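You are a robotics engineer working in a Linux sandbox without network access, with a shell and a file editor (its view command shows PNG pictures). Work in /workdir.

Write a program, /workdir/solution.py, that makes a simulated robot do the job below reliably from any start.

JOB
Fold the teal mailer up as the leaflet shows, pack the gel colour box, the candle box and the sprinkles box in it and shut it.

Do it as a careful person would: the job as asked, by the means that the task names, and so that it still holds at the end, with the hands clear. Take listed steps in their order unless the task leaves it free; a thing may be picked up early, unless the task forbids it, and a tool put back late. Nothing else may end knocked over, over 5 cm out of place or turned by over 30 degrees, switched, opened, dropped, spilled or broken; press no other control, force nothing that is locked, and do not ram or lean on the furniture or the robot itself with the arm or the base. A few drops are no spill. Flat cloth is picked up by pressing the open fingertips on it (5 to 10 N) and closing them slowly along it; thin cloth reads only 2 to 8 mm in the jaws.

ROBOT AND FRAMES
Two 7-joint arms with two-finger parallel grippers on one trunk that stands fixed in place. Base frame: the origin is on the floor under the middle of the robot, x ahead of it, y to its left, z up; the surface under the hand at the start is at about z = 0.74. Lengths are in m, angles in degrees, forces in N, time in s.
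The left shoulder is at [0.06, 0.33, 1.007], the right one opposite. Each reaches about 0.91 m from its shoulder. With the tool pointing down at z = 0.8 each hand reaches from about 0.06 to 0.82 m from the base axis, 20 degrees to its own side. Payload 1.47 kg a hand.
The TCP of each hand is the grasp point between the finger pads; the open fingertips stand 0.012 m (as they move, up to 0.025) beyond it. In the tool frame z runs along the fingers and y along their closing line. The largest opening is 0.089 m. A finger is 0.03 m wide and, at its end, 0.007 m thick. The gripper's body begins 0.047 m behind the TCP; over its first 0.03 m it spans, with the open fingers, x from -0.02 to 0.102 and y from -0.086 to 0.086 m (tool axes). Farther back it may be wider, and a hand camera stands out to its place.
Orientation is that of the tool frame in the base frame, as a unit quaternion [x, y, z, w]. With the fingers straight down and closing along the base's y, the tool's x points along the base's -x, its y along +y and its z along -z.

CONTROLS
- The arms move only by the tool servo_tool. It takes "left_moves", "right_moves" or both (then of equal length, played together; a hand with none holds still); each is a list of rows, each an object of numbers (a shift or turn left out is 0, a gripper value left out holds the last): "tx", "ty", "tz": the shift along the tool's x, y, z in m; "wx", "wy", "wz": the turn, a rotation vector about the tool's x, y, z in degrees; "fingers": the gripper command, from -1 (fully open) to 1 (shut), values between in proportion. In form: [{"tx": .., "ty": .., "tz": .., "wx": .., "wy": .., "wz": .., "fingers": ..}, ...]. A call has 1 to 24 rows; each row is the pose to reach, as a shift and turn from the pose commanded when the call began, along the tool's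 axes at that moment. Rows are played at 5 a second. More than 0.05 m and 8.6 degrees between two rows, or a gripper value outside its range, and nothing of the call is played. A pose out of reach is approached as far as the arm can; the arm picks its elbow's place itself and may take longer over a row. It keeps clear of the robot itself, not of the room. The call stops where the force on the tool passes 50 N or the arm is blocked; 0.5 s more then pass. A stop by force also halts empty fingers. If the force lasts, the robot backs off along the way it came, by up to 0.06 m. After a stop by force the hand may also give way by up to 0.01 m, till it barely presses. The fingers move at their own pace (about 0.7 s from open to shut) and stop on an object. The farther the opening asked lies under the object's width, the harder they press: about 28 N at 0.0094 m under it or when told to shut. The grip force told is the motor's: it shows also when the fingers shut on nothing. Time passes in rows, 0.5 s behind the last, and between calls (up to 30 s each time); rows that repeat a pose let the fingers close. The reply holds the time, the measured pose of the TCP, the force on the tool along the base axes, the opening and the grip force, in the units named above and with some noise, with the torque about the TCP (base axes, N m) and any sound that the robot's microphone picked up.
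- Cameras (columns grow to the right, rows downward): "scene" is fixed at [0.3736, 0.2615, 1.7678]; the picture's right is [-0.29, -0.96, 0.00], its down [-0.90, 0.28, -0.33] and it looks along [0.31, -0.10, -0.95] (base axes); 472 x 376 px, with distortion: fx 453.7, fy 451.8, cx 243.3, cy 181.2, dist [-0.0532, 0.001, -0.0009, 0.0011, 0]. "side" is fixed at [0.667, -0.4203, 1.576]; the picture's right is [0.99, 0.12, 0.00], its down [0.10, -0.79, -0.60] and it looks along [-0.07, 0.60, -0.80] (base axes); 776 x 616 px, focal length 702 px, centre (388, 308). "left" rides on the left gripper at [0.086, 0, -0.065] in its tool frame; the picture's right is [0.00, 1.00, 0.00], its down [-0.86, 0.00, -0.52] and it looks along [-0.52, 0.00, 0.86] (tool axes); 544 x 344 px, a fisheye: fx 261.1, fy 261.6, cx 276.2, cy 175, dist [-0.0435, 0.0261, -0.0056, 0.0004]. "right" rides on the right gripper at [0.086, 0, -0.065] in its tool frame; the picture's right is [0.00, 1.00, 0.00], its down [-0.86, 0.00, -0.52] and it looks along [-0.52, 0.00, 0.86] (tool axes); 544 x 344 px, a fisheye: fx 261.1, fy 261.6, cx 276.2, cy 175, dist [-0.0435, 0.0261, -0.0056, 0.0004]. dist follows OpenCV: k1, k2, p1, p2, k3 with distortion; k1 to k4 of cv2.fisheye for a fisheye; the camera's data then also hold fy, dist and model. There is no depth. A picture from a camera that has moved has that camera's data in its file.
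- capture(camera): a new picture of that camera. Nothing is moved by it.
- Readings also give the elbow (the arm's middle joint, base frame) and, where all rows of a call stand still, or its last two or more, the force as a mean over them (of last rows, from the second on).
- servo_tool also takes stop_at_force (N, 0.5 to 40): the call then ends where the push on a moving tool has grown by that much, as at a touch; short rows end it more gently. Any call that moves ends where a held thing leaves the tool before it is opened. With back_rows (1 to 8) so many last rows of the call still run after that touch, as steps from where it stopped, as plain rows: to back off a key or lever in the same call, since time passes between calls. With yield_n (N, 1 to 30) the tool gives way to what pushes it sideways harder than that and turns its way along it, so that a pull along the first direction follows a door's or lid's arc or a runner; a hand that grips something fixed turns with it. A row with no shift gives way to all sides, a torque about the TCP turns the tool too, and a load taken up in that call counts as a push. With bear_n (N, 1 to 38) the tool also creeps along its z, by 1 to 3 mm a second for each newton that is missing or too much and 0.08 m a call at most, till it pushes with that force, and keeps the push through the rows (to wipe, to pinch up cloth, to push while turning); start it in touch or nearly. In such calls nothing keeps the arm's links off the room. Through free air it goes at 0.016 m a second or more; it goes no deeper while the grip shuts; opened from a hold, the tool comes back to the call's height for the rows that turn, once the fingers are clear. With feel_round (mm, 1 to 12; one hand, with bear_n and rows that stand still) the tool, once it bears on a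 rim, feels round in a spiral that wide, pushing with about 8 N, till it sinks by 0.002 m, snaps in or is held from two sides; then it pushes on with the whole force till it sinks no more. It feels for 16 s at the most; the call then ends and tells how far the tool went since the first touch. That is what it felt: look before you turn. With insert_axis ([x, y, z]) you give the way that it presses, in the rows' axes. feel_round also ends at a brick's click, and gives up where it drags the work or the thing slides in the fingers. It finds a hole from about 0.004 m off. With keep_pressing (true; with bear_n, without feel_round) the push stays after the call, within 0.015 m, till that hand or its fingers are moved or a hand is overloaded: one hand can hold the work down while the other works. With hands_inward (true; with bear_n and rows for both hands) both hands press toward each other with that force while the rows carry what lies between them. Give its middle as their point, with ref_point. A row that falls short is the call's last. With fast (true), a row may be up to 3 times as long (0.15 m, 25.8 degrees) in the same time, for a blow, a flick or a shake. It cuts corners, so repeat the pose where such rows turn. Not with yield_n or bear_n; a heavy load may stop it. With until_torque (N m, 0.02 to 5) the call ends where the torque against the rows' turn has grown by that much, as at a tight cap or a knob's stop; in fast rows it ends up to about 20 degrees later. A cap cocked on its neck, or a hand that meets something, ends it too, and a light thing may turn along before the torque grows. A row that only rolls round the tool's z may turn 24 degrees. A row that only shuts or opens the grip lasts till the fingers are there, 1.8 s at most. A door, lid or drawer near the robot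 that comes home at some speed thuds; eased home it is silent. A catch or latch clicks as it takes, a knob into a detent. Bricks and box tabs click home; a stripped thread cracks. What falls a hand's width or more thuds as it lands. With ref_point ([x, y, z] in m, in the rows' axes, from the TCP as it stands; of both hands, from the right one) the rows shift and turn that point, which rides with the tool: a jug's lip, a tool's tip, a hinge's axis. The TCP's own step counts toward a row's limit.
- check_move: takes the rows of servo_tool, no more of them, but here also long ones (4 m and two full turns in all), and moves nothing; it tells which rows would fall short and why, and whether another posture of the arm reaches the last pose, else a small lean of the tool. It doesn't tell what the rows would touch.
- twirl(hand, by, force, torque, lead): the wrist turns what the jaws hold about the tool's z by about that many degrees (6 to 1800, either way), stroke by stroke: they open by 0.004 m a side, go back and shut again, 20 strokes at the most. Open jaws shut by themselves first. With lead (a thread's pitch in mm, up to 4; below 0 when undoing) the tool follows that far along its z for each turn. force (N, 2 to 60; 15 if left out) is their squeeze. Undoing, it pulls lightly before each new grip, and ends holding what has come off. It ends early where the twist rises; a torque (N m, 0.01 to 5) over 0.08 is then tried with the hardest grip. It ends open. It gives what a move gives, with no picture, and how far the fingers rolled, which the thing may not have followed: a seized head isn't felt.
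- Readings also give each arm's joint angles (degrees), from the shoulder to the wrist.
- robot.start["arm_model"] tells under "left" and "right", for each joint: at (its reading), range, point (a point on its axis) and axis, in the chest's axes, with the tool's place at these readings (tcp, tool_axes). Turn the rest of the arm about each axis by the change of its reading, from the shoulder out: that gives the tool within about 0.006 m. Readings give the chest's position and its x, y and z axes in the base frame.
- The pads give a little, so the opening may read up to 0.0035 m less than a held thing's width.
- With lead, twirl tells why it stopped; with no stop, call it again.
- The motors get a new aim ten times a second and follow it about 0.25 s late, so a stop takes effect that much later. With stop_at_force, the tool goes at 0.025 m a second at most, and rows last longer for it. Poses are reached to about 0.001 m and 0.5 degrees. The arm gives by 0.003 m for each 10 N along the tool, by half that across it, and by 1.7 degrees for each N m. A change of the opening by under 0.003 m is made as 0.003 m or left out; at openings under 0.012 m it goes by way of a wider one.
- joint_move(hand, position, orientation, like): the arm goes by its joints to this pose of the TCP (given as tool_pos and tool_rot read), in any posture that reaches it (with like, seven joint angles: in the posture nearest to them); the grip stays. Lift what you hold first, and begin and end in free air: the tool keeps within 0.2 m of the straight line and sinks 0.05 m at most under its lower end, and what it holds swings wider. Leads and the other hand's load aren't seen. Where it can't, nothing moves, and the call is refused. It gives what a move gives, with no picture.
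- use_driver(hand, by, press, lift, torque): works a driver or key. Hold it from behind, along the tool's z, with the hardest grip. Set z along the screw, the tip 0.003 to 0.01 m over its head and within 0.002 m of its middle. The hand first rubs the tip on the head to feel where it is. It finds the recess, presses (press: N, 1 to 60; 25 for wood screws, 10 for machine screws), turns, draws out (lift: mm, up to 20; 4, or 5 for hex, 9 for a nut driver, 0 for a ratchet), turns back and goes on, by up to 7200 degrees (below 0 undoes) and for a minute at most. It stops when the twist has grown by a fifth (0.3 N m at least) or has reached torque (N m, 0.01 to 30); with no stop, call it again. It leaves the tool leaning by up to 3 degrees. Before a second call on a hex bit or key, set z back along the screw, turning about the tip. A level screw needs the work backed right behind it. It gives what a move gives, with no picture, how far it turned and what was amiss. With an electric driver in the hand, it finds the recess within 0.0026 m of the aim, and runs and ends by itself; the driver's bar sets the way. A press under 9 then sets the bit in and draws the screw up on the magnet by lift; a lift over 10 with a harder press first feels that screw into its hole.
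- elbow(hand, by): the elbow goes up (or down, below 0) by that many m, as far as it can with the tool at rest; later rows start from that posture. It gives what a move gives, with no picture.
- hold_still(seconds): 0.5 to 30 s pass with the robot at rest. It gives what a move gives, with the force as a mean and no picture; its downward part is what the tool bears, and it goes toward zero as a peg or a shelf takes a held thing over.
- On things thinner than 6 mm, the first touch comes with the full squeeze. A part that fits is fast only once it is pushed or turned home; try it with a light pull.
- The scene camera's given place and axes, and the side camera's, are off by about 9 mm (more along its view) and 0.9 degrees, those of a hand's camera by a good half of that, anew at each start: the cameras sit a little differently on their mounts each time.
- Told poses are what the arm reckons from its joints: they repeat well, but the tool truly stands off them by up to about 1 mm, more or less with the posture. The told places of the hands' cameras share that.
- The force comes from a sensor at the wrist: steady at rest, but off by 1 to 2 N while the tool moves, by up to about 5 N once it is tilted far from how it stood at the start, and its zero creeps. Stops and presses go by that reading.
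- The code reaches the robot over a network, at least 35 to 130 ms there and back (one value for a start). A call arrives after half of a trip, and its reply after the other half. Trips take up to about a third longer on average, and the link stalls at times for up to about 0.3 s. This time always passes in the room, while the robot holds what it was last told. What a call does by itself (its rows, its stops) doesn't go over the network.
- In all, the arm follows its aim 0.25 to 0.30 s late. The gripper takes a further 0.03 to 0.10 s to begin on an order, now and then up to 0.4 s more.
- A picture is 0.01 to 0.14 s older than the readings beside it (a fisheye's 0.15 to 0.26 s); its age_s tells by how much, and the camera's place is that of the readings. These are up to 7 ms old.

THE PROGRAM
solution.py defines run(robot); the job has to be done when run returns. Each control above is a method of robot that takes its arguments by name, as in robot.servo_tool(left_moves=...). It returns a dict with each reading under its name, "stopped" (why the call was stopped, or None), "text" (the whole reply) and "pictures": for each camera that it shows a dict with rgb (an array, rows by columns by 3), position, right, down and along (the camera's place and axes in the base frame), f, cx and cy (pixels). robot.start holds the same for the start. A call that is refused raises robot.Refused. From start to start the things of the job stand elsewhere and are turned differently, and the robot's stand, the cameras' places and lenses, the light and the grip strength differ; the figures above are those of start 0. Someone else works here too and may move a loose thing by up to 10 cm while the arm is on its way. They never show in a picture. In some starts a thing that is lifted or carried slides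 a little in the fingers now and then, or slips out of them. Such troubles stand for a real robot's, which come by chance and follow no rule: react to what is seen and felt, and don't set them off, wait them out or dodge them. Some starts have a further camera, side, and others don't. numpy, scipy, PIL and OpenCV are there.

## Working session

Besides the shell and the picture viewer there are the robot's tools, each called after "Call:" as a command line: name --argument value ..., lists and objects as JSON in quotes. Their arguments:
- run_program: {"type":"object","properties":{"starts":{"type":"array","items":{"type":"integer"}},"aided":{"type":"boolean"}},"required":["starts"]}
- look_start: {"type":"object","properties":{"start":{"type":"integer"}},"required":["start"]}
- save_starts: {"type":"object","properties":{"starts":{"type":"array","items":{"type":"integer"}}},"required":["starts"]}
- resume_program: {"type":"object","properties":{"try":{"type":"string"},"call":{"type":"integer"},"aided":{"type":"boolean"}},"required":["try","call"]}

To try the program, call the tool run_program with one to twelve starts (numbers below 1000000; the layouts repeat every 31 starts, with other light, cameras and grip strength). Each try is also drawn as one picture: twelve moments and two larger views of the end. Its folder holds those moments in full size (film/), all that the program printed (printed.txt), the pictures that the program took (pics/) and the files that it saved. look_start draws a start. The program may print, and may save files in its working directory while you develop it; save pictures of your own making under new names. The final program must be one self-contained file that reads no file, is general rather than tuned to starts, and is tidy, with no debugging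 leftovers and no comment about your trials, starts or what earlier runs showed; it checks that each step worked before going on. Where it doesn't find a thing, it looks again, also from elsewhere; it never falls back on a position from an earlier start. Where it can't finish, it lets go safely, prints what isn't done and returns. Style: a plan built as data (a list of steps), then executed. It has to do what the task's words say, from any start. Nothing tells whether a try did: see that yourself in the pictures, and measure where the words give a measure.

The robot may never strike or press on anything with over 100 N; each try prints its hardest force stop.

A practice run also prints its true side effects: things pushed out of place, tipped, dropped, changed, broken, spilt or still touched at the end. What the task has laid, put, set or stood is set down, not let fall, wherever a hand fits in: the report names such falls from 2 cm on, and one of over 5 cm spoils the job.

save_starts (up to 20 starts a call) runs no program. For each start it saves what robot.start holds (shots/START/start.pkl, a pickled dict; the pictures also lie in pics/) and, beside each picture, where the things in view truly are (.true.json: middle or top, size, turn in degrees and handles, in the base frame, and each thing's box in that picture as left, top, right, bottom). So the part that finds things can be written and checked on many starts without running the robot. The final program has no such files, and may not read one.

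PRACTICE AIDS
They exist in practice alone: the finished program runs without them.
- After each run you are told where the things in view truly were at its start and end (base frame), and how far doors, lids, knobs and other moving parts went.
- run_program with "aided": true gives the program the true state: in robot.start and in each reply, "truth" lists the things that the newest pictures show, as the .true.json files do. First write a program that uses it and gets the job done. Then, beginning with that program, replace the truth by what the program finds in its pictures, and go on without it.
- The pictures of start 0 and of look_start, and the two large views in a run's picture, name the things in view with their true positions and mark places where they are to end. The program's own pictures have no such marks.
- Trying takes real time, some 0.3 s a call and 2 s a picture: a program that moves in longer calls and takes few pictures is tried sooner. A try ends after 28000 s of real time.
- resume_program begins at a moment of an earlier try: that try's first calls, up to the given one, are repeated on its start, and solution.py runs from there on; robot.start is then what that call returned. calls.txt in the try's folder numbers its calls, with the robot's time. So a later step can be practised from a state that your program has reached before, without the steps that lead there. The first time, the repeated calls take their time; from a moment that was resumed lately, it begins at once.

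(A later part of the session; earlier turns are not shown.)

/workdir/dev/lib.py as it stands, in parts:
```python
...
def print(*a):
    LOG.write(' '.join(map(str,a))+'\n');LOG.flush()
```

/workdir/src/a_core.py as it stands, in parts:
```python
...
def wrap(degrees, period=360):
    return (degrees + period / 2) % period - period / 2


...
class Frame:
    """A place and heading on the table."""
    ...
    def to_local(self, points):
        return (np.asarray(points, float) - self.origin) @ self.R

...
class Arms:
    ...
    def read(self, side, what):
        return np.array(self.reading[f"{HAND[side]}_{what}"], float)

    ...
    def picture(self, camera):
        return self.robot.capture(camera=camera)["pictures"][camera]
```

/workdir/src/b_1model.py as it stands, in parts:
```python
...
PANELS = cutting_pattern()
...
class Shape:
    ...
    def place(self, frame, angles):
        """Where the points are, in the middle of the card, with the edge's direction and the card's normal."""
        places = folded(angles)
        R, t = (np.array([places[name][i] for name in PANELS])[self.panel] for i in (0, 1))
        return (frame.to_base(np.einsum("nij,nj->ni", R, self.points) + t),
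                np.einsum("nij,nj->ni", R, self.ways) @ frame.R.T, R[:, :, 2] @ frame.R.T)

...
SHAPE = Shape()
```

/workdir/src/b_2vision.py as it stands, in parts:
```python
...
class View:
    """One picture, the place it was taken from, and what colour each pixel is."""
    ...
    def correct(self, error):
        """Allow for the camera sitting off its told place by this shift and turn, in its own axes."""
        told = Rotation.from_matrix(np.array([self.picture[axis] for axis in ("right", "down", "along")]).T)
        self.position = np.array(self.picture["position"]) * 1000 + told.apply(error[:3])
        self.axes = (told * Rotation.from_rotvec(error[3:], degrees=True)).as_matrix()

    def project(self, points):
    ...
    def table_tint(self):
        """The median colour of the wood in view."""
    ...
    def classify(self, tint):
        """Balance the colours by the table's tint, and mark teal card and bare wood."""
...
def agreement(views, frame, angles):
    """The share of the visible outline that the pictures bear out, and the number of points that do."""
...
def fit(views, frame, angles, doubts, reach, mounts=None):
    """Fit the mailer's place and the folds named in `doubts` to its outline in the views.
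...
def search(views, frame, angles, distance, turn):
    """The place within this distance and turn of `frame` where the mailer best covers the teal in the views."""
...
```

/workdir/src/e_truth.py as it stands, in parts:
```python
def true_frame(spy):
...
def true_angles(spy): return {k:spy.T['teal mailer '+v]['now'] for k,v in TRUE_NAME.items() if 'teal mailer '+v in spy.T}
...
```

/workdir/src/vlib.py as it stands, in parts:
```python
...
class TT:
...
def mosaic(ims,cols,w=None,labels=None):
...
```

```bash
cd /workdir/src; for s in 0 3 11; do echo -- $s; grep -E 'gel=|can=|spr=' ../runs/046_start$s/log.txt | sed 's/ L .*//; s/ m[0-9][^ ]*//; s/ t[0-9]*//; s/  */ /g' | tr '\n' ' ' | cut -c1-1500; echo; done; for s in 0 7 9 19 3 11 24; do grep -E 'pry_side:1[589]' ../runs/046_start$s/log.txt | sed 's/.*pry_side//; s/ m[0-9][^ ]*//; s/  */ /g' | tr '\n' '|'; echo; done
```

```text
-- 0
#1 J survey:3 gel=674,-96,756/-100/0 can=494,-58,756/-99/0 spr=584,-76,758/-106/0 bla=584,-76,744/-102/0 #229 pack:14 gel=676,-96,756/-100/0 #233 pack:18 gel=476,112,840/-1/0 #234 pack:18 gel=484,224,840/-1/0 #238 pack:20 gel=484,224,758/-1/0 #239 pack:21 gel=484,224,752/-1/0 #242 pack:26 gel=484,264,752/0/0 #251 pack:14 can=496,-58,756/-98/0 #255 pack:18 can=480,116,844/0/0 #256 pack:18 can=484,176,842/0/0 #260 pack:20 can=484,176,760/0/0 #261 pack:21 can=484,176,752/0/0 #264 pack:26 can=484,140,752/0/0 #277 pack:18 spr=476,86,844/0/0 #278 pack:18 spr=484,200,844/0/0 #282 pack:20 spr=484,200,760/0/0 #283 pack:21 can=484,138,752/0/0 spr=484,200,756/0/0 #284 pack:22 spr=484,200,752/0/0 #289 pinch_lid:3 spr=484,200,752/-1/0 #296 fold_flap:9 tf=140 can=482,138,752/-1/0 spr=484,202,752/-1/0 #298 fold_flap:11 tf=83 can=484,138,752/0/0 spr=484,200,752/-1/0 #303 fold_wing:10 rlw=156 tf=82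 spr=484,202,752/-1/0 #304 W fold_wing:11 rlw=157 spr=484,200,752/0/0 #305 fold_wing:12 rlw=90 can=484,136,752/0/0 spr=484,200,752/-1/0 #314 let_go:2 rlw=89 gel=484,262,752/0/0 can=484,136,752/-1/0 #319 fold_wing:10 liw=99 llw=152 l=-4 riw=102 rlw=90 gel=486,260,752/-1/0 spr=486,200,752/-1/0 #320 W fold_wing:11 rlw=89 gel=486,262,752/-1/0 #321 fold_wing:12 llw=86 gel=484,262,752/0/0 spr=484,200,752/-1/0 #333 shut:10 bw=91 llw=88 lwt=80 l=54 rwt=77 tf=82 gel=490,264,752/-1/0 can=488,136,752/-1/0 spr=490,200,752/-1/0 #341 tuck:8 l=54 gel=488,264,752/0/0 spr=488,200,752/-1/0 #345 tuck:10 l=68 tf=113 ca

-- 3
#1 J survey:3 gel=504,-360,756/-161/0 can=452,-184,756/-160/0 spr=476,-272,758/-167/0 bla=476,-272,744/-163/0 #230 pack:18 gel=472,-144,844/-25/1 #231 pack:18 gel=486,148,844/0/1 #235 pack:20 gel=486,148,762/0/1 #236 pack:21 gel=486,148,752/0/1 #237 pack:22 gel=486,148,752/0/0 #239 pack:26 gel=486,188,752/0/0 #248 pack:14 can=452,-184,758/-160/0 #252 pack:18 can=464,-120,844/-25/0 #253 pack:18 can=486,100,844/0/1 #257 pack:20 can=486,100,760/0/1 #258 pack:21 can=484,100,752/0/1 #259 pack:22 can=484,100,752/0/0 #261 pack:26 can=486,60,752/0/0 #274 pack:18 spr=468,-132,844/-25/0 #275 pack:18 spr=484,124,842/0/0 #279 pack:20 spr=484,122,760/0/0 #280 pack:21 spr=484,124,756/0/0 #281 pack:22 spr=484,122,752/0/0 #286 pinch_lid:3 gel=484,188,752/0/0 can=484,60,752/0/0 #287 turn_hand:4 bw=90 gel=486,188,752/0/0 can=486,60,752/0/0 spr=484,124,752/0/0 #293 fold_flap:9 tf=138 gel=486,188,752/-1/0 can=484,62,752/-1/0 #294 W fold_flap:10 gel=486,188,752/0/0 can=484,62,752/0/0 #295 fold_flap:11 tf=81 gel=484,186,752/0/0 can=486,60,752/0/0 spr=484,122,752/0/0 #299 fold_wing:9 gel=486,188,752/0/0 #300 fold_wing:10 rlw=156 can=486,62,752/0/0 spr=484,124,752/0/0 #301 W fold_wing:11 rlw=157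 can=486,60,752/0/0 spr=484,122,752/1/0 #302 fold_wing:12 rlw=90 gel=486,186,752/0/0 spr=484,122,752/0/0 #303 turn_hand:4 rlw=89 gel=484,188,752/0/0 #306 clamp:2 gel=486,188,752/0/0 #310 clamp:6 riw=102 gel=484,186,752/0/0 can=484,60,752/0/0 #311 let_go:2 riw=103 spr=484,120,752/0/0 #315 fold_wing:9 spr=484,1

-- 11
#1 J survey:3 gel=476,-268,756/-175/0 can=466,-84,756/-174/0 spr=472,-176,758/179/0 bla=472,-176,744/-177/0 #236 pack:18 gel=468,-130,844/-34/0 #237 pack:18 gel=484,160,840/0/1 #241 pack:20 gel=484,160,758/0/1 #242 pack:21 gel=484,160,752/0/1 #243 pack:22 gel=484,160,752/0/0 #245 pack:26 gel=484,200,752/0/0 #254 pack:14 can=466,-84,758/-174/0 #258 pack:18 can=482,112,844/180/0 #262 pack:20 can=482,112,760/180/0 #263 pack:21 can=482,112,752/180/0 #266 pack:26 can=484,72,752/180/0 #279 pack:18 spr=484,136,842/180/0 #283 pack:20 spr=484,136,760/180/0 #284 pack:21 spr=484,136,756/180/0 #285 pack:22 spr=484,136,752/-180/0 #290 pinch_lid:3 gel=484,200,752/1/0 can=482,72,752/180/0 spr=482,136,752/-180/0 #291 turn_hand:4 bw=90 gel=484,200,752/0/0 can=482,74,752/180/0 #297 fold_flap:9 riw=101 tf=139 can=480,74,752/179/0 spr=482,136,752/180/0 #299 fold_flap:11 tf=82 can=482,72,752/180/0 spr=482,136,752/-180/0 #314 clamp:6 riw=102 rwt=78 gel=484,198,752/0/0 spr=482,134,752/-180/0 #315 let_go:2 gel=486,196,752/0/0 can=482,72,752/179/0 spr=484,134,752/180/0 #319 fold_wing:9 gel=486,198,752/0/0 #320 fold_wing:10 llw=152 lwt=81 l=-3 gel=488,196,752/-1/0 can=484,72,752/179/0 spr=484,132,752/179/0 #322 fold_wing:12 llw=88 gel=486,196,752/0/0 can=482,72,752/179/0 spr=484,134,752/180/0 #334 shut:10 bw=91 l=54 tf=82 gel=492,196,752/0/0 can=486,70,752/179/0 spr=488,132,752/180/0 #342 tuck:8 gel=490,196,752/0/0 #343 tuck:10 l=46 tf=110 gel=488,196,752/0/0 spr=486,132,752/180/0 #344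 tuck:10 l=49 tf

:15 L -5,1,2 R 1,0,17|:15 L -8,1,2 R 1,0,17|:18 liw=23 lwt=21 L -6,-1,3 R 1,0,17|:19 liw=58 L -3,-1,4 R 1,0,17|:15 L -1,-1,22 R 5,0,4|:15 L -1,-2,22 R 7,-2,5|:18 riw=26 rwt=18 L -1,-1,22 R 7,-1,3|:19 riw=62 rwt=17 L -1,-1,22 R 3,0,3|
:15 L -7,-1,2 R 1,0,18|:18 liw=24 lwt=21 L -6,-1,3 R 1,0,18|:19 liw=60 lwt=20 L -3,-2,4 R 1,0,18|
:15 L -5,2,2 R 2,-2,16|:15 L -7,2,2 R 2,-2,17|:18 liw=24 lwt=20 L -6,1,2 R 3,-2,16|:19 liw=60 L -2,-1,4 R 3,-2,16|
:15 L -6,0,3 R 1,1,16|:18 liw=25 lwt=19 L -6,1,3 R 1,1,16|:19 liw=62 lwt=18 L -3,1,3 R 1,1,16|:15 L -1,-2,21 R 5,0,8|:15 L -1,-2,21 R 8,0,7|:18 riw=27 rwt=16 L -1,-2,20 R 8,1,5|:19 riw=68 rwt=15 L -1,-2,21 R 2,1,3|
:15 L -9,0,4 R 0,0,17|:18 liw=26 lwt=18 L -7,0,3 R 1,-2,18|:19 liw=63 lwt=16 L -3,-2,4 R 1,-1,17|:15 L 1,-4,25 R 4,-1,5|:15 L 0,-3,25 R 7,-1,6|:18 riw=25 rwt=19 L 0,-4,25 R 7,-1,4|:19 riw=62 L 0,-3,25 R 2,1,3|
:15 L -6,-1,6 R 0,-1,17|:18 liw=27 lwt=16 L -7,-1,3 R 0,-1,17|:19 liw=66 lwt=13 L -3,-1,5 R 0,-1,17|:15 L 0,-3,23 R 3,-1,5|:15 L 0,-3,23 R 5,-1,5|:18 riw=24 rwt=19 L 0,-3,23 R 6,-1,3|:19 riw=63 rwt=16 L 0,-3,24 R 1,-1,1|
:15 L -6,0,2 R 1,-1,17|:18 liw=24 lwt=20 L -6,-1,3 R 1,-1,17|:19 liw=61 lwt=19 L -2,-2,4 R 1,-1,16|
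```

```bash
cd /workdir/src; cat >> vlib.py <<'E'
def looks(run): return pickle.load(open(f'/workdir/runs/{run}/looks.pkl','rb'))
def nm(n): return n if isinstance(n,str) else n[0]+''.join({-1:'-',1:'+'}[v] for v in n[1:])
def overlay(v,frame,angles):
    im=np.ascontiguousarray(v.picture['rgb']).copy();px=v.project(SHAPE.place(frame,angles)[0])
    for i in range(len(PANELS)): cv2.polylines(im,[np.int32(np.clip(px[SHAPE.panel==i],-3000,3000)*8)],True,(255,0,255),1,cv2.LINE_AA,3)
    return im
def ferr(f,t): return np.r_[t.to_local(f.origin)[:2],wrap(f.yaw-t.yaw)]
E
cat > /tmp/v1.py <<'E'
exec(open('/workdir/src/vlib.py').read())
OUT={}
for s in (0,7,9,1,19,3,11,24):
    L=looks(f'046_start{s}');t0=time.time()
    V=[View(c,p) for l in L[:3] for c,p in l['pictures'].items()]
    tints={}
    for v in V:
        try: tints.setdefault(v.name,[]).append(v.table_tint())
        except Failed as e: print(e)
    if s in(0,7): print({k:np.array(t).round().tolist() for k,t in tints.items()})
    tints={k:np.median(t,0) for k,t in tints.items()}
    for v in V: v.classify(tints[v.name])
    f=search([v for v in V if v.name=='scene'][-1:],Frame(520,170,-90),{},240,180);f=search(V,f,{},30,12)
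    M={c:np.zeros(6) for c in tints}
    f,a,d=fit(V,f,{},dict(x=20,y=20,yaw=8),30,M);t=true_frame(TT(L[2]['T']))
    print(s,ferr(f,t),np.array(list(d.values())),*[M[c] for c in M],[int(agreement([v],f,a)[1]) for v in V],'%.2f %.0fs'%(agreement(V,f,a)[0],time.time()-t0))
    OUT[s]=tints,M
    if s==9: mosaic([overlay(v,f,a) for v in V],3,400)
pickle.dump(OUT,open('/tmp/cal.pkl','wb'))
E
python3 /tmp/v1.py
```

```text
{'scene': [[203.0, 166.0, 127.0], [183.0, 149.0, 114.0], [198.0, 161.0, 123.0]], 'left': [[223.0, 184.0, 142.0], [244.0, 203.0, 160.0], [240.0, 199.0, 154.0]], 'right': [[240.0, 194.0, 147.0], [231.0, 189.0, 146.0], [234.0, 190.0, 145.0]]}
0 [-0.3  0.6 -0.2] [0.1 0.2 0.1] [-1.2  3.7 -0.   0.6  0.6 -0.3] [-3.7  1.9 -2.8 -0.2 -0.1  0. ] [ 0.1  0.2  3.7  0.  -0.6  0.3] [293, 255, 198, 223, 193, 166, 288, 262, 239] 0.98 6s
{'scene': [[193.0, 160.0, 123.0], [175.0, 145.0, 110.0], [188.0, 156.0, 119.0]], 'left': [[194.0, 164.0, 126.0], [182.0, 156.0, 122.0], [186.0, 158.0, 122.0]], 'right': [[243.0, 201.0, 151.0], [217.0, 181.0, 139.0], [229.0, 190.0, 144.0]]}
7 [-0.8 -0.1 -0.1] [0.1 0.1 0. ] [ 1.6 -4.1 -0.4  0.7  0.5  0.3] [-8.2 -0.8 -6.5  0.1  0.2 -0.2] [ 4.9  5.8  5.1 -0.7 -0.   0.4] [251, 276, 243, 165, 244, 218, 220, 262, 246] 0.99 6s
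9 [-0.5  0.8  0.1] [0.1 0.2 0.1] [ 1.3 -2.7 10.3 -1.   0.  -0.3] [-3.8 -0.8 -3.1 -0.6 -0.4  0.1] [-4.1  0.6  1.6 -0.2  0.1 -0.5] [287, 265, 211, 220, 205, 201, 279, 266, 223] 0.98 5s
1 [ 1.7  1.3 -0.3] [0.2 0.2 0.1] [ 1.5  0.1 -3.3  0.3  0.1 -0.4] [-0.8 -3.3 -0.5 -0.5  0.   0.3] [ 3.3  1.3  1.1 -0.   0.2  0.2] [266, 264, 224, 236, 208, 169, 266, 234, 214] 0.98 4s
19 [ 0.2 -0.5 -0.1] [0.2 0.1 0. ] [ 0.5 -7.   3.   1.2 -0.  -0.2] [ 2.3  0.6 -4.3  0.1  0.2 -0.1] [ 3.2  4.3  8.1 -0.7 -0.  -0.3] [266, 245, 264, 272, 269, 213, 294, 238, 268] 0.98 4s
3 [0.4 0.4 0.1] [0.1 0.1 0. ] [-2.6 -2.7 -3.4  0.3 -0.7  0. ] [ 0.3  0.7  2.8 -0.1  0.6  0.3] [-0.5  1.8 -2.7 -0.6  0.3 -0.1] [263, 275, 251, 257, 252, 276, 288, 242, 228] 0.98 4s
11 [0.  1.4 0. ] [0.1 0.2 0.1] [ 2.8 -1.2  6.7 -0.5 -0.3 -0.6] [ 8.2 -3.2 -5.9  0.2 -0.2 -0.3] [ 3.3 -1.2  3.  -0.1  0.   0.4] [292, 265, 248, 212, 230, 185, 284, 275, 236] 0.98 5s
24 [ 0.4  1.  -0. ] [0.1 0.2 0.1] [-5.8 -0.6  3.9 -0.7 -0.6  0.4] [-0.1  1.6  2.2  0.4 -0.1 -0.1] [-1.2  3.  -7.3  0.4 -0.2  0.1] [292, 269, 244, 224, 215, 188, 268, 275, 220] 0.98 4s
```

View /workdir/v/a.png

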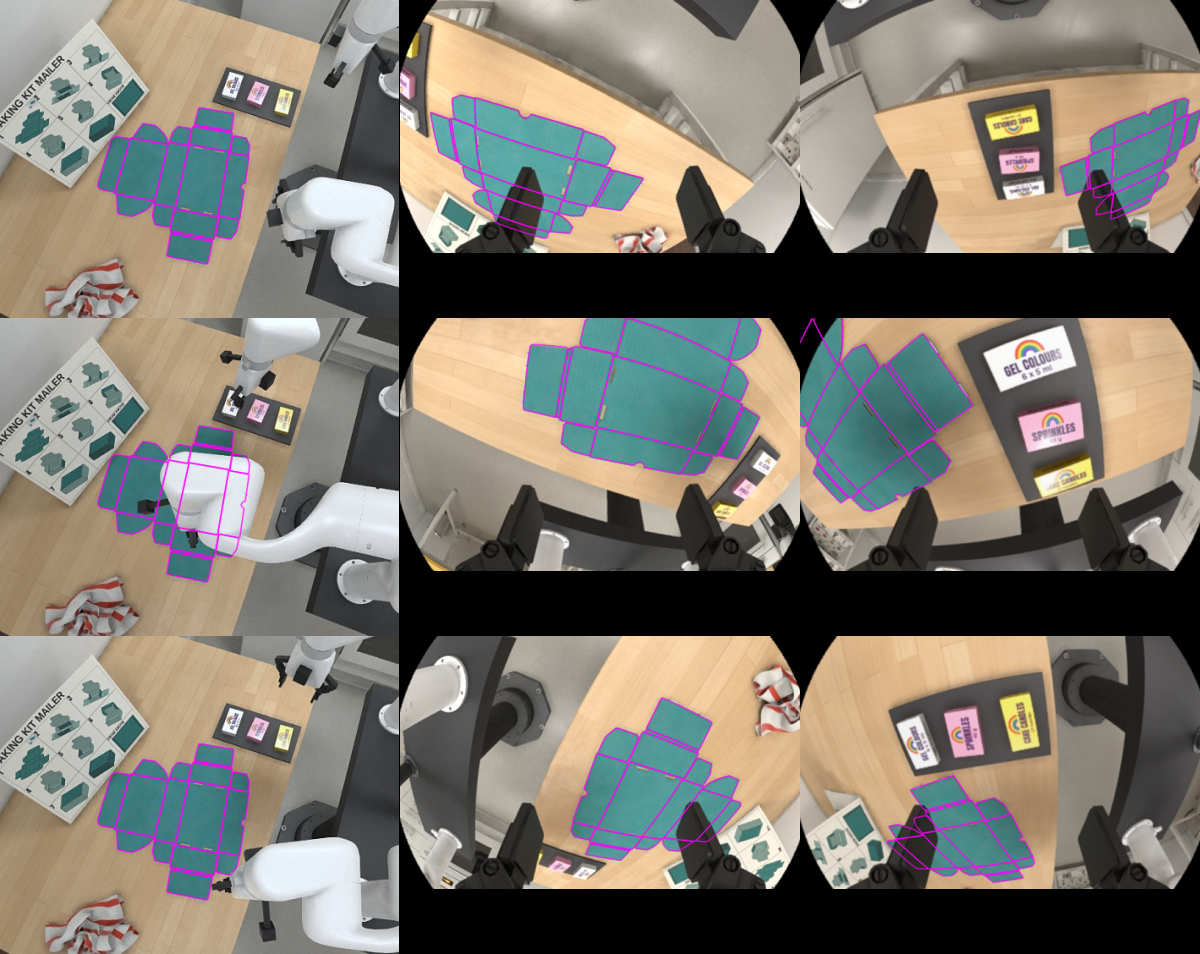

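```bash
cd /workdir/src; cat > /tmp/v2.py <<'E'
exec(open('/workdir/src/vlib.py').read())
CAL=pickle.load(open('/tmp/cal.pkl','rb'));s=int(sys.argv[1]);show=list(map(int,sys.argv[2:]));ims=[];lab=[]
tints,M=CAL[s]
for i,l in enumerate(looks(f'046_start{s}')):
    if i<3 or l['what']!='mailer' or (show and i not in show): continue
    t0=time.time();V=[View(c,p) for c,p in l['pictures'].items()]
    for v in V: v.classify(tints[v.name]);v.correct(M[v.name])
    t=true_frame(TT(l['T']));ta=true_angles(TT(l['T']));a={k:v for k,v in l['angles'].items() if abs(v)>.5};f=Frame(*l['frame'])
    D=dict(x=8,y=8,yaw=3);D.update({k:6 for k in PANELS if k!='floor'});tilt=l['T']['teal mailer']['tilt']
    if tilt>1: a['tilt']=10;D['tilt']=4;ta['tilt']=tilt
    f,a,d=fit(V,f,a,D,14)
    print(i,l['step'],l['who'][:9],ferr(f,t),'%.2f'%agreement(V,f,a)[0],[int(agreement([v],f,a)[1]) for v in V],*['%s %d/%d~%d'%(nm(k),a[k],ta[k],d[k]) for k in ta if abs(a[k]-ta[k])>4],'%.0fs'%(time.time()-t0))
    if show: ims+=[overlay(v,f,a) for v in V];lab+=[i]*3
if show: mosaic(ims,3,420,lab)
E
python3 /tmp/v2.py 11
```

```text
3 1 make_hand [ 0.1  1.5 -0. ] 1.00 [285, 274, 233] 1s
4 1 make_hand [-0.2  0.8 -0.1] 0.93 [258, 108, 67] top- 30/1~4 inner- 0/29~4 0s
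5 2 drag [0.7 1.5 0.3] 0.92 [266, 70, 113] top- 61/11~4 inner- 40/72~4 0s
6 2 drag [-0.2  1.   0.3] 0.97 [252, 82, 139] 0s
7 4 kink_fron [1.9 1.4 0.9] 0.58 [239, 42, 10] wall- -4/1~2 flap -4/0~3 ear-- -1/2~1 wing- -5/0~3 outer- -5/0~2 top- 22/3~4 inner- 85/40~4 ear+- 28/0~2 wing+ -3/3~4 outer+ 11/0~2 0s
8 4 kink_fron [-0.3  0.2 -0.1] 0.88 [256, 34, 18] wall- 0/9~2 lid -8/2~2 ear-+ -6/0~3 outer- -11/0~2 inner- 45/40~4 ear++ -8/0~3 wing+ -4/6~1 outer+ -7/0~2 tilt 13/9~1 0s
9 5 raise_bac [-0.2  2.5  0.3] 0.94 [256, 86, 3] wall- 34/29~4 0s
10 5 raise_bac [-0.4  0.7  0.2] 0.94 [243, 60, 15] outer- -4/0~4 0s
11 6 raise_fro [ 0.5 -1.   0.1] 0.93 [189, 17, 144] 0s
12 6 raise_fro [-0.6 -0.5  0.2] 0.93 [199, 96, 83] 0s
13 7 lay_handl [-0.9 -0.2  0.1] 0.85 [188, 58, 76] 0s
14 8 fold_ear [-1.   0.1  0. ] 0.85 [175, 64, 83] top- 36/0~4 inner- 44/20~4 0s
15 9 fold_ear [-1.4 -0.2  0. ] 0.96 [215, 129, 77] 0s
16 10 change_ho [-1.3  0.2 -0.1] 0.94 [232, 124, 71] 0s
17 11 fold_ear [-0.2  0.5  0. ] 0.97 [240, 37, 95] 0s
18 12 fold_ear [-0.8  0.3 -0.1] 0.97 [247, 37, 107] 0s
19 13 pry_right [-0.7  0.6 -0. ] 0.98 [273, 37, 127] 0s
20 14 pull_wall [-0.8  0.2 -0.2] 0.98 [265, 38, 109] top+ 30/4~4 inner+ 0/28~4 0s
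21 14 clamp [-0.4  0.1 -0.1] 0.90 [367, 187, 58] wall- 72/87~0 wall+ 80/87~0 lid 8/0~0 wing- 5/0~0 ear++ 95/91~2 wing+ 7/0~0 0s
22 15 raise_sid [-1.9  0.7  0.2] 0.99 [151, 75, 136] 0s
23 17 clamp [-2.   1.   0.1] 0.97 [122, 76, 101] ear++ 80/89~0 wing+ 5/0~3 top+ 90/80~5 inner+ 90/99~6 0s
24 18 raise_sid [-1.2  0.5  0.4] 0.97 [229, 161, 47] flap 8/-1~0 ear++ 79/89~2 1s
27 21 pack [-1.1  0.8  0.1] 0.98 [540, 161, 0] top- 88/81~5 inner- 90/97~5 top+ 86/78~4 1s
28 21 pack [-0.7  1.2  0. ] 0.97 [455, 103, 111] ear++ 77/89~1 1s
31 22 pack [-2.   0.5  0.4] 0.99 [514, 160, 53] ear++ 79/89~1 top+ 85/78~3 1s
32 22 pack [-0.9  1.   0.4] 0.99 [488, 142, 119] ear++ 77/89~1 1s
35 23 pack [-1.4  0.6  0.2] 1.00 [549, 179, 25] ear++ 76/89~1 top+ 85/78~3 1s
36 23 pack [-0.7  1.2  0.1] 0.96 [513, 130, 113] top+ 90/78~4 inner+ 111/100~4 1s
37 24 pinch_lid [-0.8  1.3  0.1] 0.98 [510, 192, 166] top- 70/81~3 top+ 84/78~3 1s
38 25 fold_flap [-1.   0.4 -0.2] 0.89 [228, 87, 230] wing- -8/0~1 ear++ 83/89~2 wing+ -7/0~0 top+ 85/78~3 1s
39 26 fold_wing [-0.8  0.4 -0.2] 0.92 [442, 111, 208] 1s
40 27 clamp [-1.4  0.7 -0.4] 0.96 [424, 95, 128] top- 64/81~2 wing+ 84/90~1 1s
41 28 fold_wing [-1.1  0.4 -0.4] 0.95 [457, 175, 50] wing- 4/0~2 top- 71/81~3 wing+ 84/90~1 1s
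42 29 shut [-0.3  2.8  0.3] 0.98 [477, 227, 50] ear-- 85/89~0 wing- 82/87~2 top- 71/81~3 wing+ 84/90~1 1s
43 30 tuck [-0.2  0.6 -0. ] 1.00 [374, 56, 196] ear++ 81/89~1 1s
44 30 tuck [ 0.1 -0.2  0.2] 1.00 [351, 84, 197] 1s
45 30 tuck [-0.7  1.2 -0.2] 0.75 [364, 123, 122] lid 90/50~0 flap 84/65~0 1s
```

```bash
cd /workdir/src; python3 /tmp/v2.py 11 7 21 44 >/dev/null
```

```text
(no output)
```

View /workdir/v/a.png

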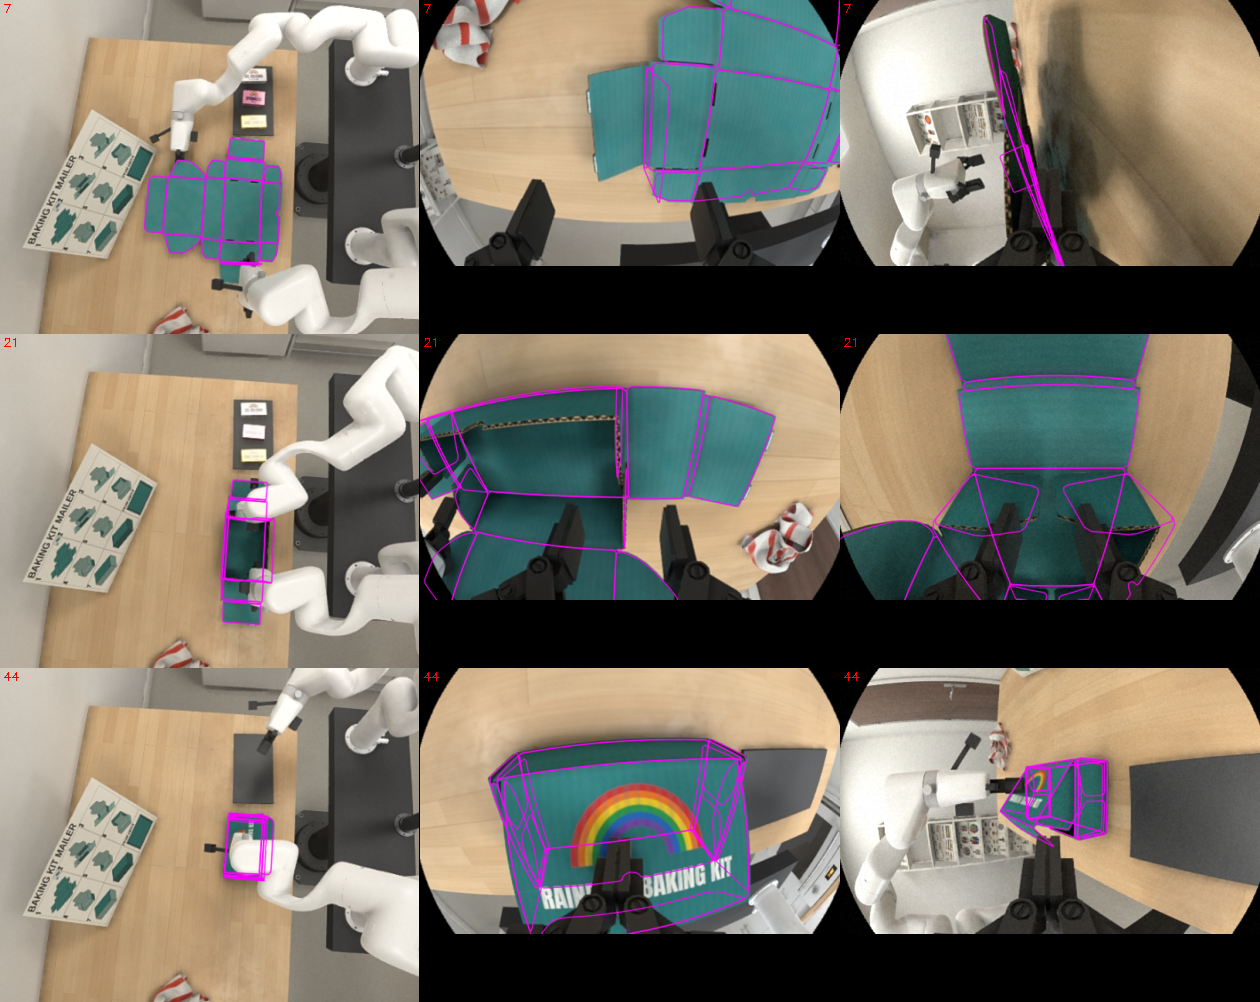

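```bash
cd /workdir/src; cat > /tmp/v3.py <<'E'
exec(open('/workdir/src/vlib.py').read())
ims=[];lab=[]
for s,ii in ((11,(25,26,27,28)),(3,(29,30,31,32)),(0,(33,34,35,36))):
    L=looks(f'046_start{s}')
    for i in ii: ims.append(L[i]['pictures']['right']['rgb']);lab.append((s,i))
mosaic(ims,4,340,lab)
E
python3 /tmp/v3.py
```

```text
(no output)
```

View /workdir/v/a.png

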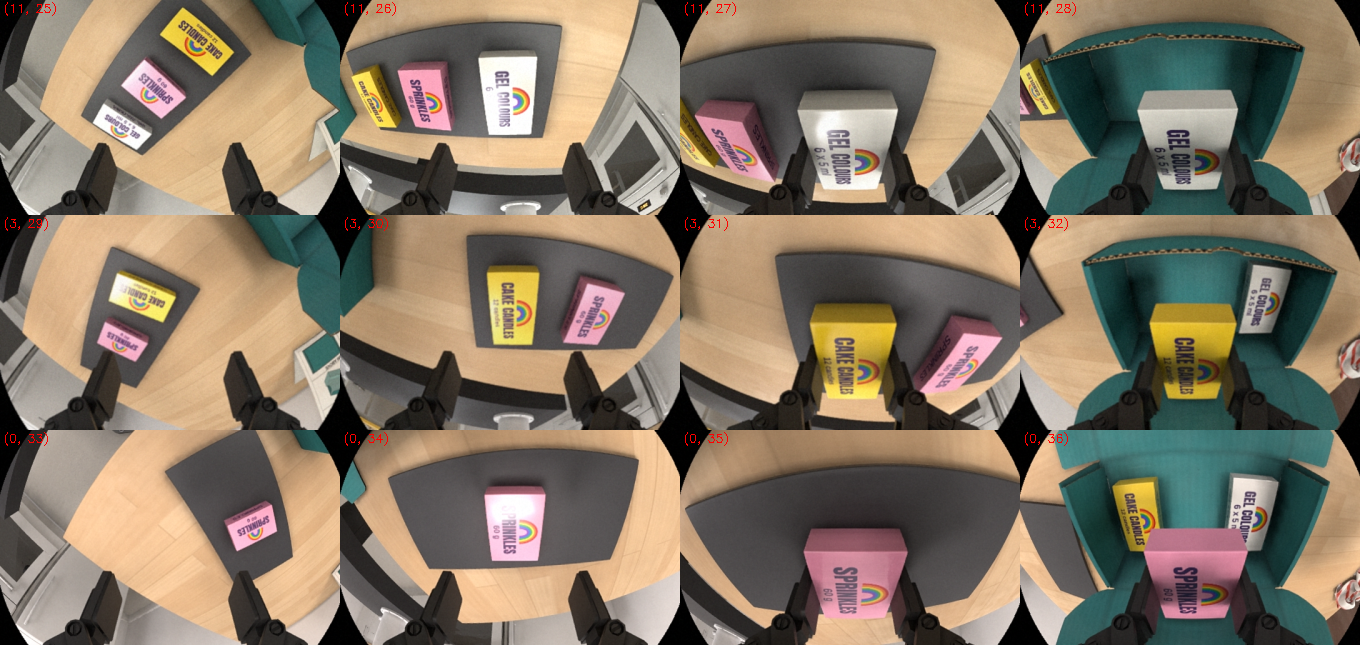

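```bash
cd /workdir/src; for s in 0 3 11; do grep -E 'roll_side|press_top|^width' ../runs/046_start$s/log.txt | sed 's/^#[0-9]* t[0-9]* roll_side//; s/^#[0-9]* t[0-9]* //; s/ m[0-9][^ ]*//; s/  */ /g' | tr '\n' '|' | cut -c1-900; echo; done; ./jl 046_start19 right 166 178;  ./jl 046_start11 right 165 182; ./jl 046_start11 left 198 216
```

```text
width 2.7 25.3|width 3.0 25.3|:1 riw=129 rwt=42 L 0,-1,18 R -5,1,4|:6 riw=125 rwt=52 L 0,-1,17 R 0,-1,7|:8 riw=120 rwt=59 L -1,0,17 R -1,-1,16|:8 riw=117 rwt=62 L 0,-1,18 R -5,2,19|:8 riw=106 rwt=73 L 0,-1,18 R -6,2,22|:8 riw=100 rwt=81 L 0,-1,18 R -7,3,24 heard: click, click|press_top:4 L 0,-2,19 R 1,-1,0|press_top:7 L 0,-2,18 R 1,0,0|width 9.5 28.3|:1 liw=127 lwt=45 L 3,0,4 R 1,-1,16|:6 liw=124 lwt=54 L 1,0,6 R 1,-1,16|:8 liw=99 lwt=81 L 2,3,26 R 1,-1,16 heard: click, click|press_top:4 L 0,0,0 R 1,0,15|press_top:7 L 0,0,1 R 2,-1,16|width 50.2 28.1|width 45.199999999999996 27.7|width 52.1 28.0|width 2.7 24.8|width 9.5 27.8|

width 2.9 24.8|width 3.1 25.5|:1 riw=127 rwt=43 L -2,0,14 R -1,0,5|:6 riw=125 rwt=52 L -2,0,14 R 5,-3,12|:8 riw=119 rwt=61 L -2,0,14 R 0,1,15|:8 riw=106 rwt=74 L -2,-1,14 R 0,1,19|:8 riw=100 rwt=80 L -2,0,14 R -3,2,23 heard: click, click|press_top:4 L -2,0,14 R 1,0,1|press_top:7 L -2,-1,15 R 1,0,1|width 9.6 27.8|:1 liw=125 lwt=47 L 4,1,0 R 2,-3,18|:6 liw=123 lwt=56 L 0,-4,10 R 1,-1,16|:8 liw=99 lwt=81 L 4,-5,27 R -1,1,15 heard: click, click|press_top:4 L 0,0,0 R 1,-1,16|press_top:7 L 0,0,0 R 1,-1,16|width 49.9 28.0|width 45.1 27.7|width 52.1 27.9|width 2.9 25.3|width 9.6 28.1|

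width 3.2 24.7|width 3.2 25.0|:1 riw=130 rwt=38 L -1,0,15 R -2,-1,6|:6 riw=123 rwt=54 L -1,1,14 R 3,-3,12|:8 riw=120 rwt=60 L -1,0,14 R -1,-1,14|:8 riw=118 rwt=61 L -1,0,16 R -2,0,19|:8 riw=115 rwt=65 L -1,1,15 R -4,1,22|:8 riw=104 rwt=76 L -1,0,16 R -6,2,25|:8 riw=100 rwt=80 L -1,0,15 R -7,3,28 heard: click, click|press_top:4 L -1,0,15 R 0,-1,0|press_top:7 L -1,-1,17 R 0,-1,0|width 9.6 27.7|:1 liw=128 lwt=42 L 2,-1,5 R 2,-3,16|:6 liw=122 lwt=58 L -2,0,7 R 1,-3,16|:8 liw=119 lwt=61 L -1,0,25 R 1,-2,14|:8 liw=112 lwt=68 L -1,1,31 R 1,-1,14|:8 liw=100 lwt=81 L -1,2,36 R 1,-2,14 heard: click, click|press_top:4 L -1,0,0 R 1,0,14|press_top:7 lwt=82 L -1,0,0 R 0,0,13|width 50.1 28.3|width 45.199999999999996 28.0|width 52.0 27.4|width 2.9 24.7|width 9.6 27.6|

166 raise_side:7 29 15 0 137 -24 21 65 | 170 -267 1276
167 raise_side:7 -29 44 53 147 -5 -27 28 | 276 -404 1196
168 raise_side:7 8 17 27 138 12 1 37 | 184 -287 1273
169 raise_side:7 38 18 3 118 -11 31 63 | 172 -241 1268
170 raise_side:7 -17 42 55 137 6 -24 29 | 281 -353 1204
171 raise_side:8 9 38 41 134 27 -39 26 | 263 -264 1212
172 roll_side:1 39 57 28 71 122 -59 -80 | 254 -140 1130
168 raise_side:7 55 24 -14 123 -8 27 64 | 165 -200 1252
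169 raise_side:7 -2 42 42 136 0 -30 40 | 287 -304 1197
170 raise_side:7 43 24 2 124 16 5 45 | 180 -215 1253
171 raise_side:7 62 32 -17 99 3 38 62 | 165 -164 1231
172 raise_side:7 8 43 43 122 18 -23 31 | 281 -263 1194
173 raise_side:8 37 42 23 114 42 -32 26 | 230 -174 1195
174 roll_side:1 98 64 -60 89 38 45 51 | 66 -50 1111
181 let_go:2 106 58 -65 93 35 50 53 | 36 -67 1145
182 press_top:4 99 59 -63 88 35 50 51 | 64 -63 1137
198 bear_down:2 -25 11 0 106 9 54 -43 | 159 376 1284
203 raise_side:7 -13 18 4 136 3 15 -13 | 195 357 1271
204 raise_side:7 -45 29 28 125 50 45 -57 | 206 440 1242
205 raise_side:7 -33 13 28 133 40 32 -38 | 167 370 1281
206 raise_side:7 -19 6 25 136 10 26 -3 | 140 334 1294
207 raise_side:7 -41 22 34 130 59 43 -53 | 191 405 1263
208 raise_side:8 -41 17 42 138 91 29 -76 | 175 382 1276
209 roll_side:1 45 17 -23 142 53 -4 -30 | 169 249 1271
210 roll_side:6 39 18 -16 142 55 -7 -32 | 176 256 1271
211 roll_side:8 24 19 -1 142 55 -12 -34 | 190 272 1268
214 let_go:2 117 15 -95 152 47 4 -21 | 74 242 1291
215 press_top:4 91 14 -72 146 42 5 -18 | 108 240 1286
216 bear_down:2 80 14 -60 146 45 2 -20 | 120 244 1285
```

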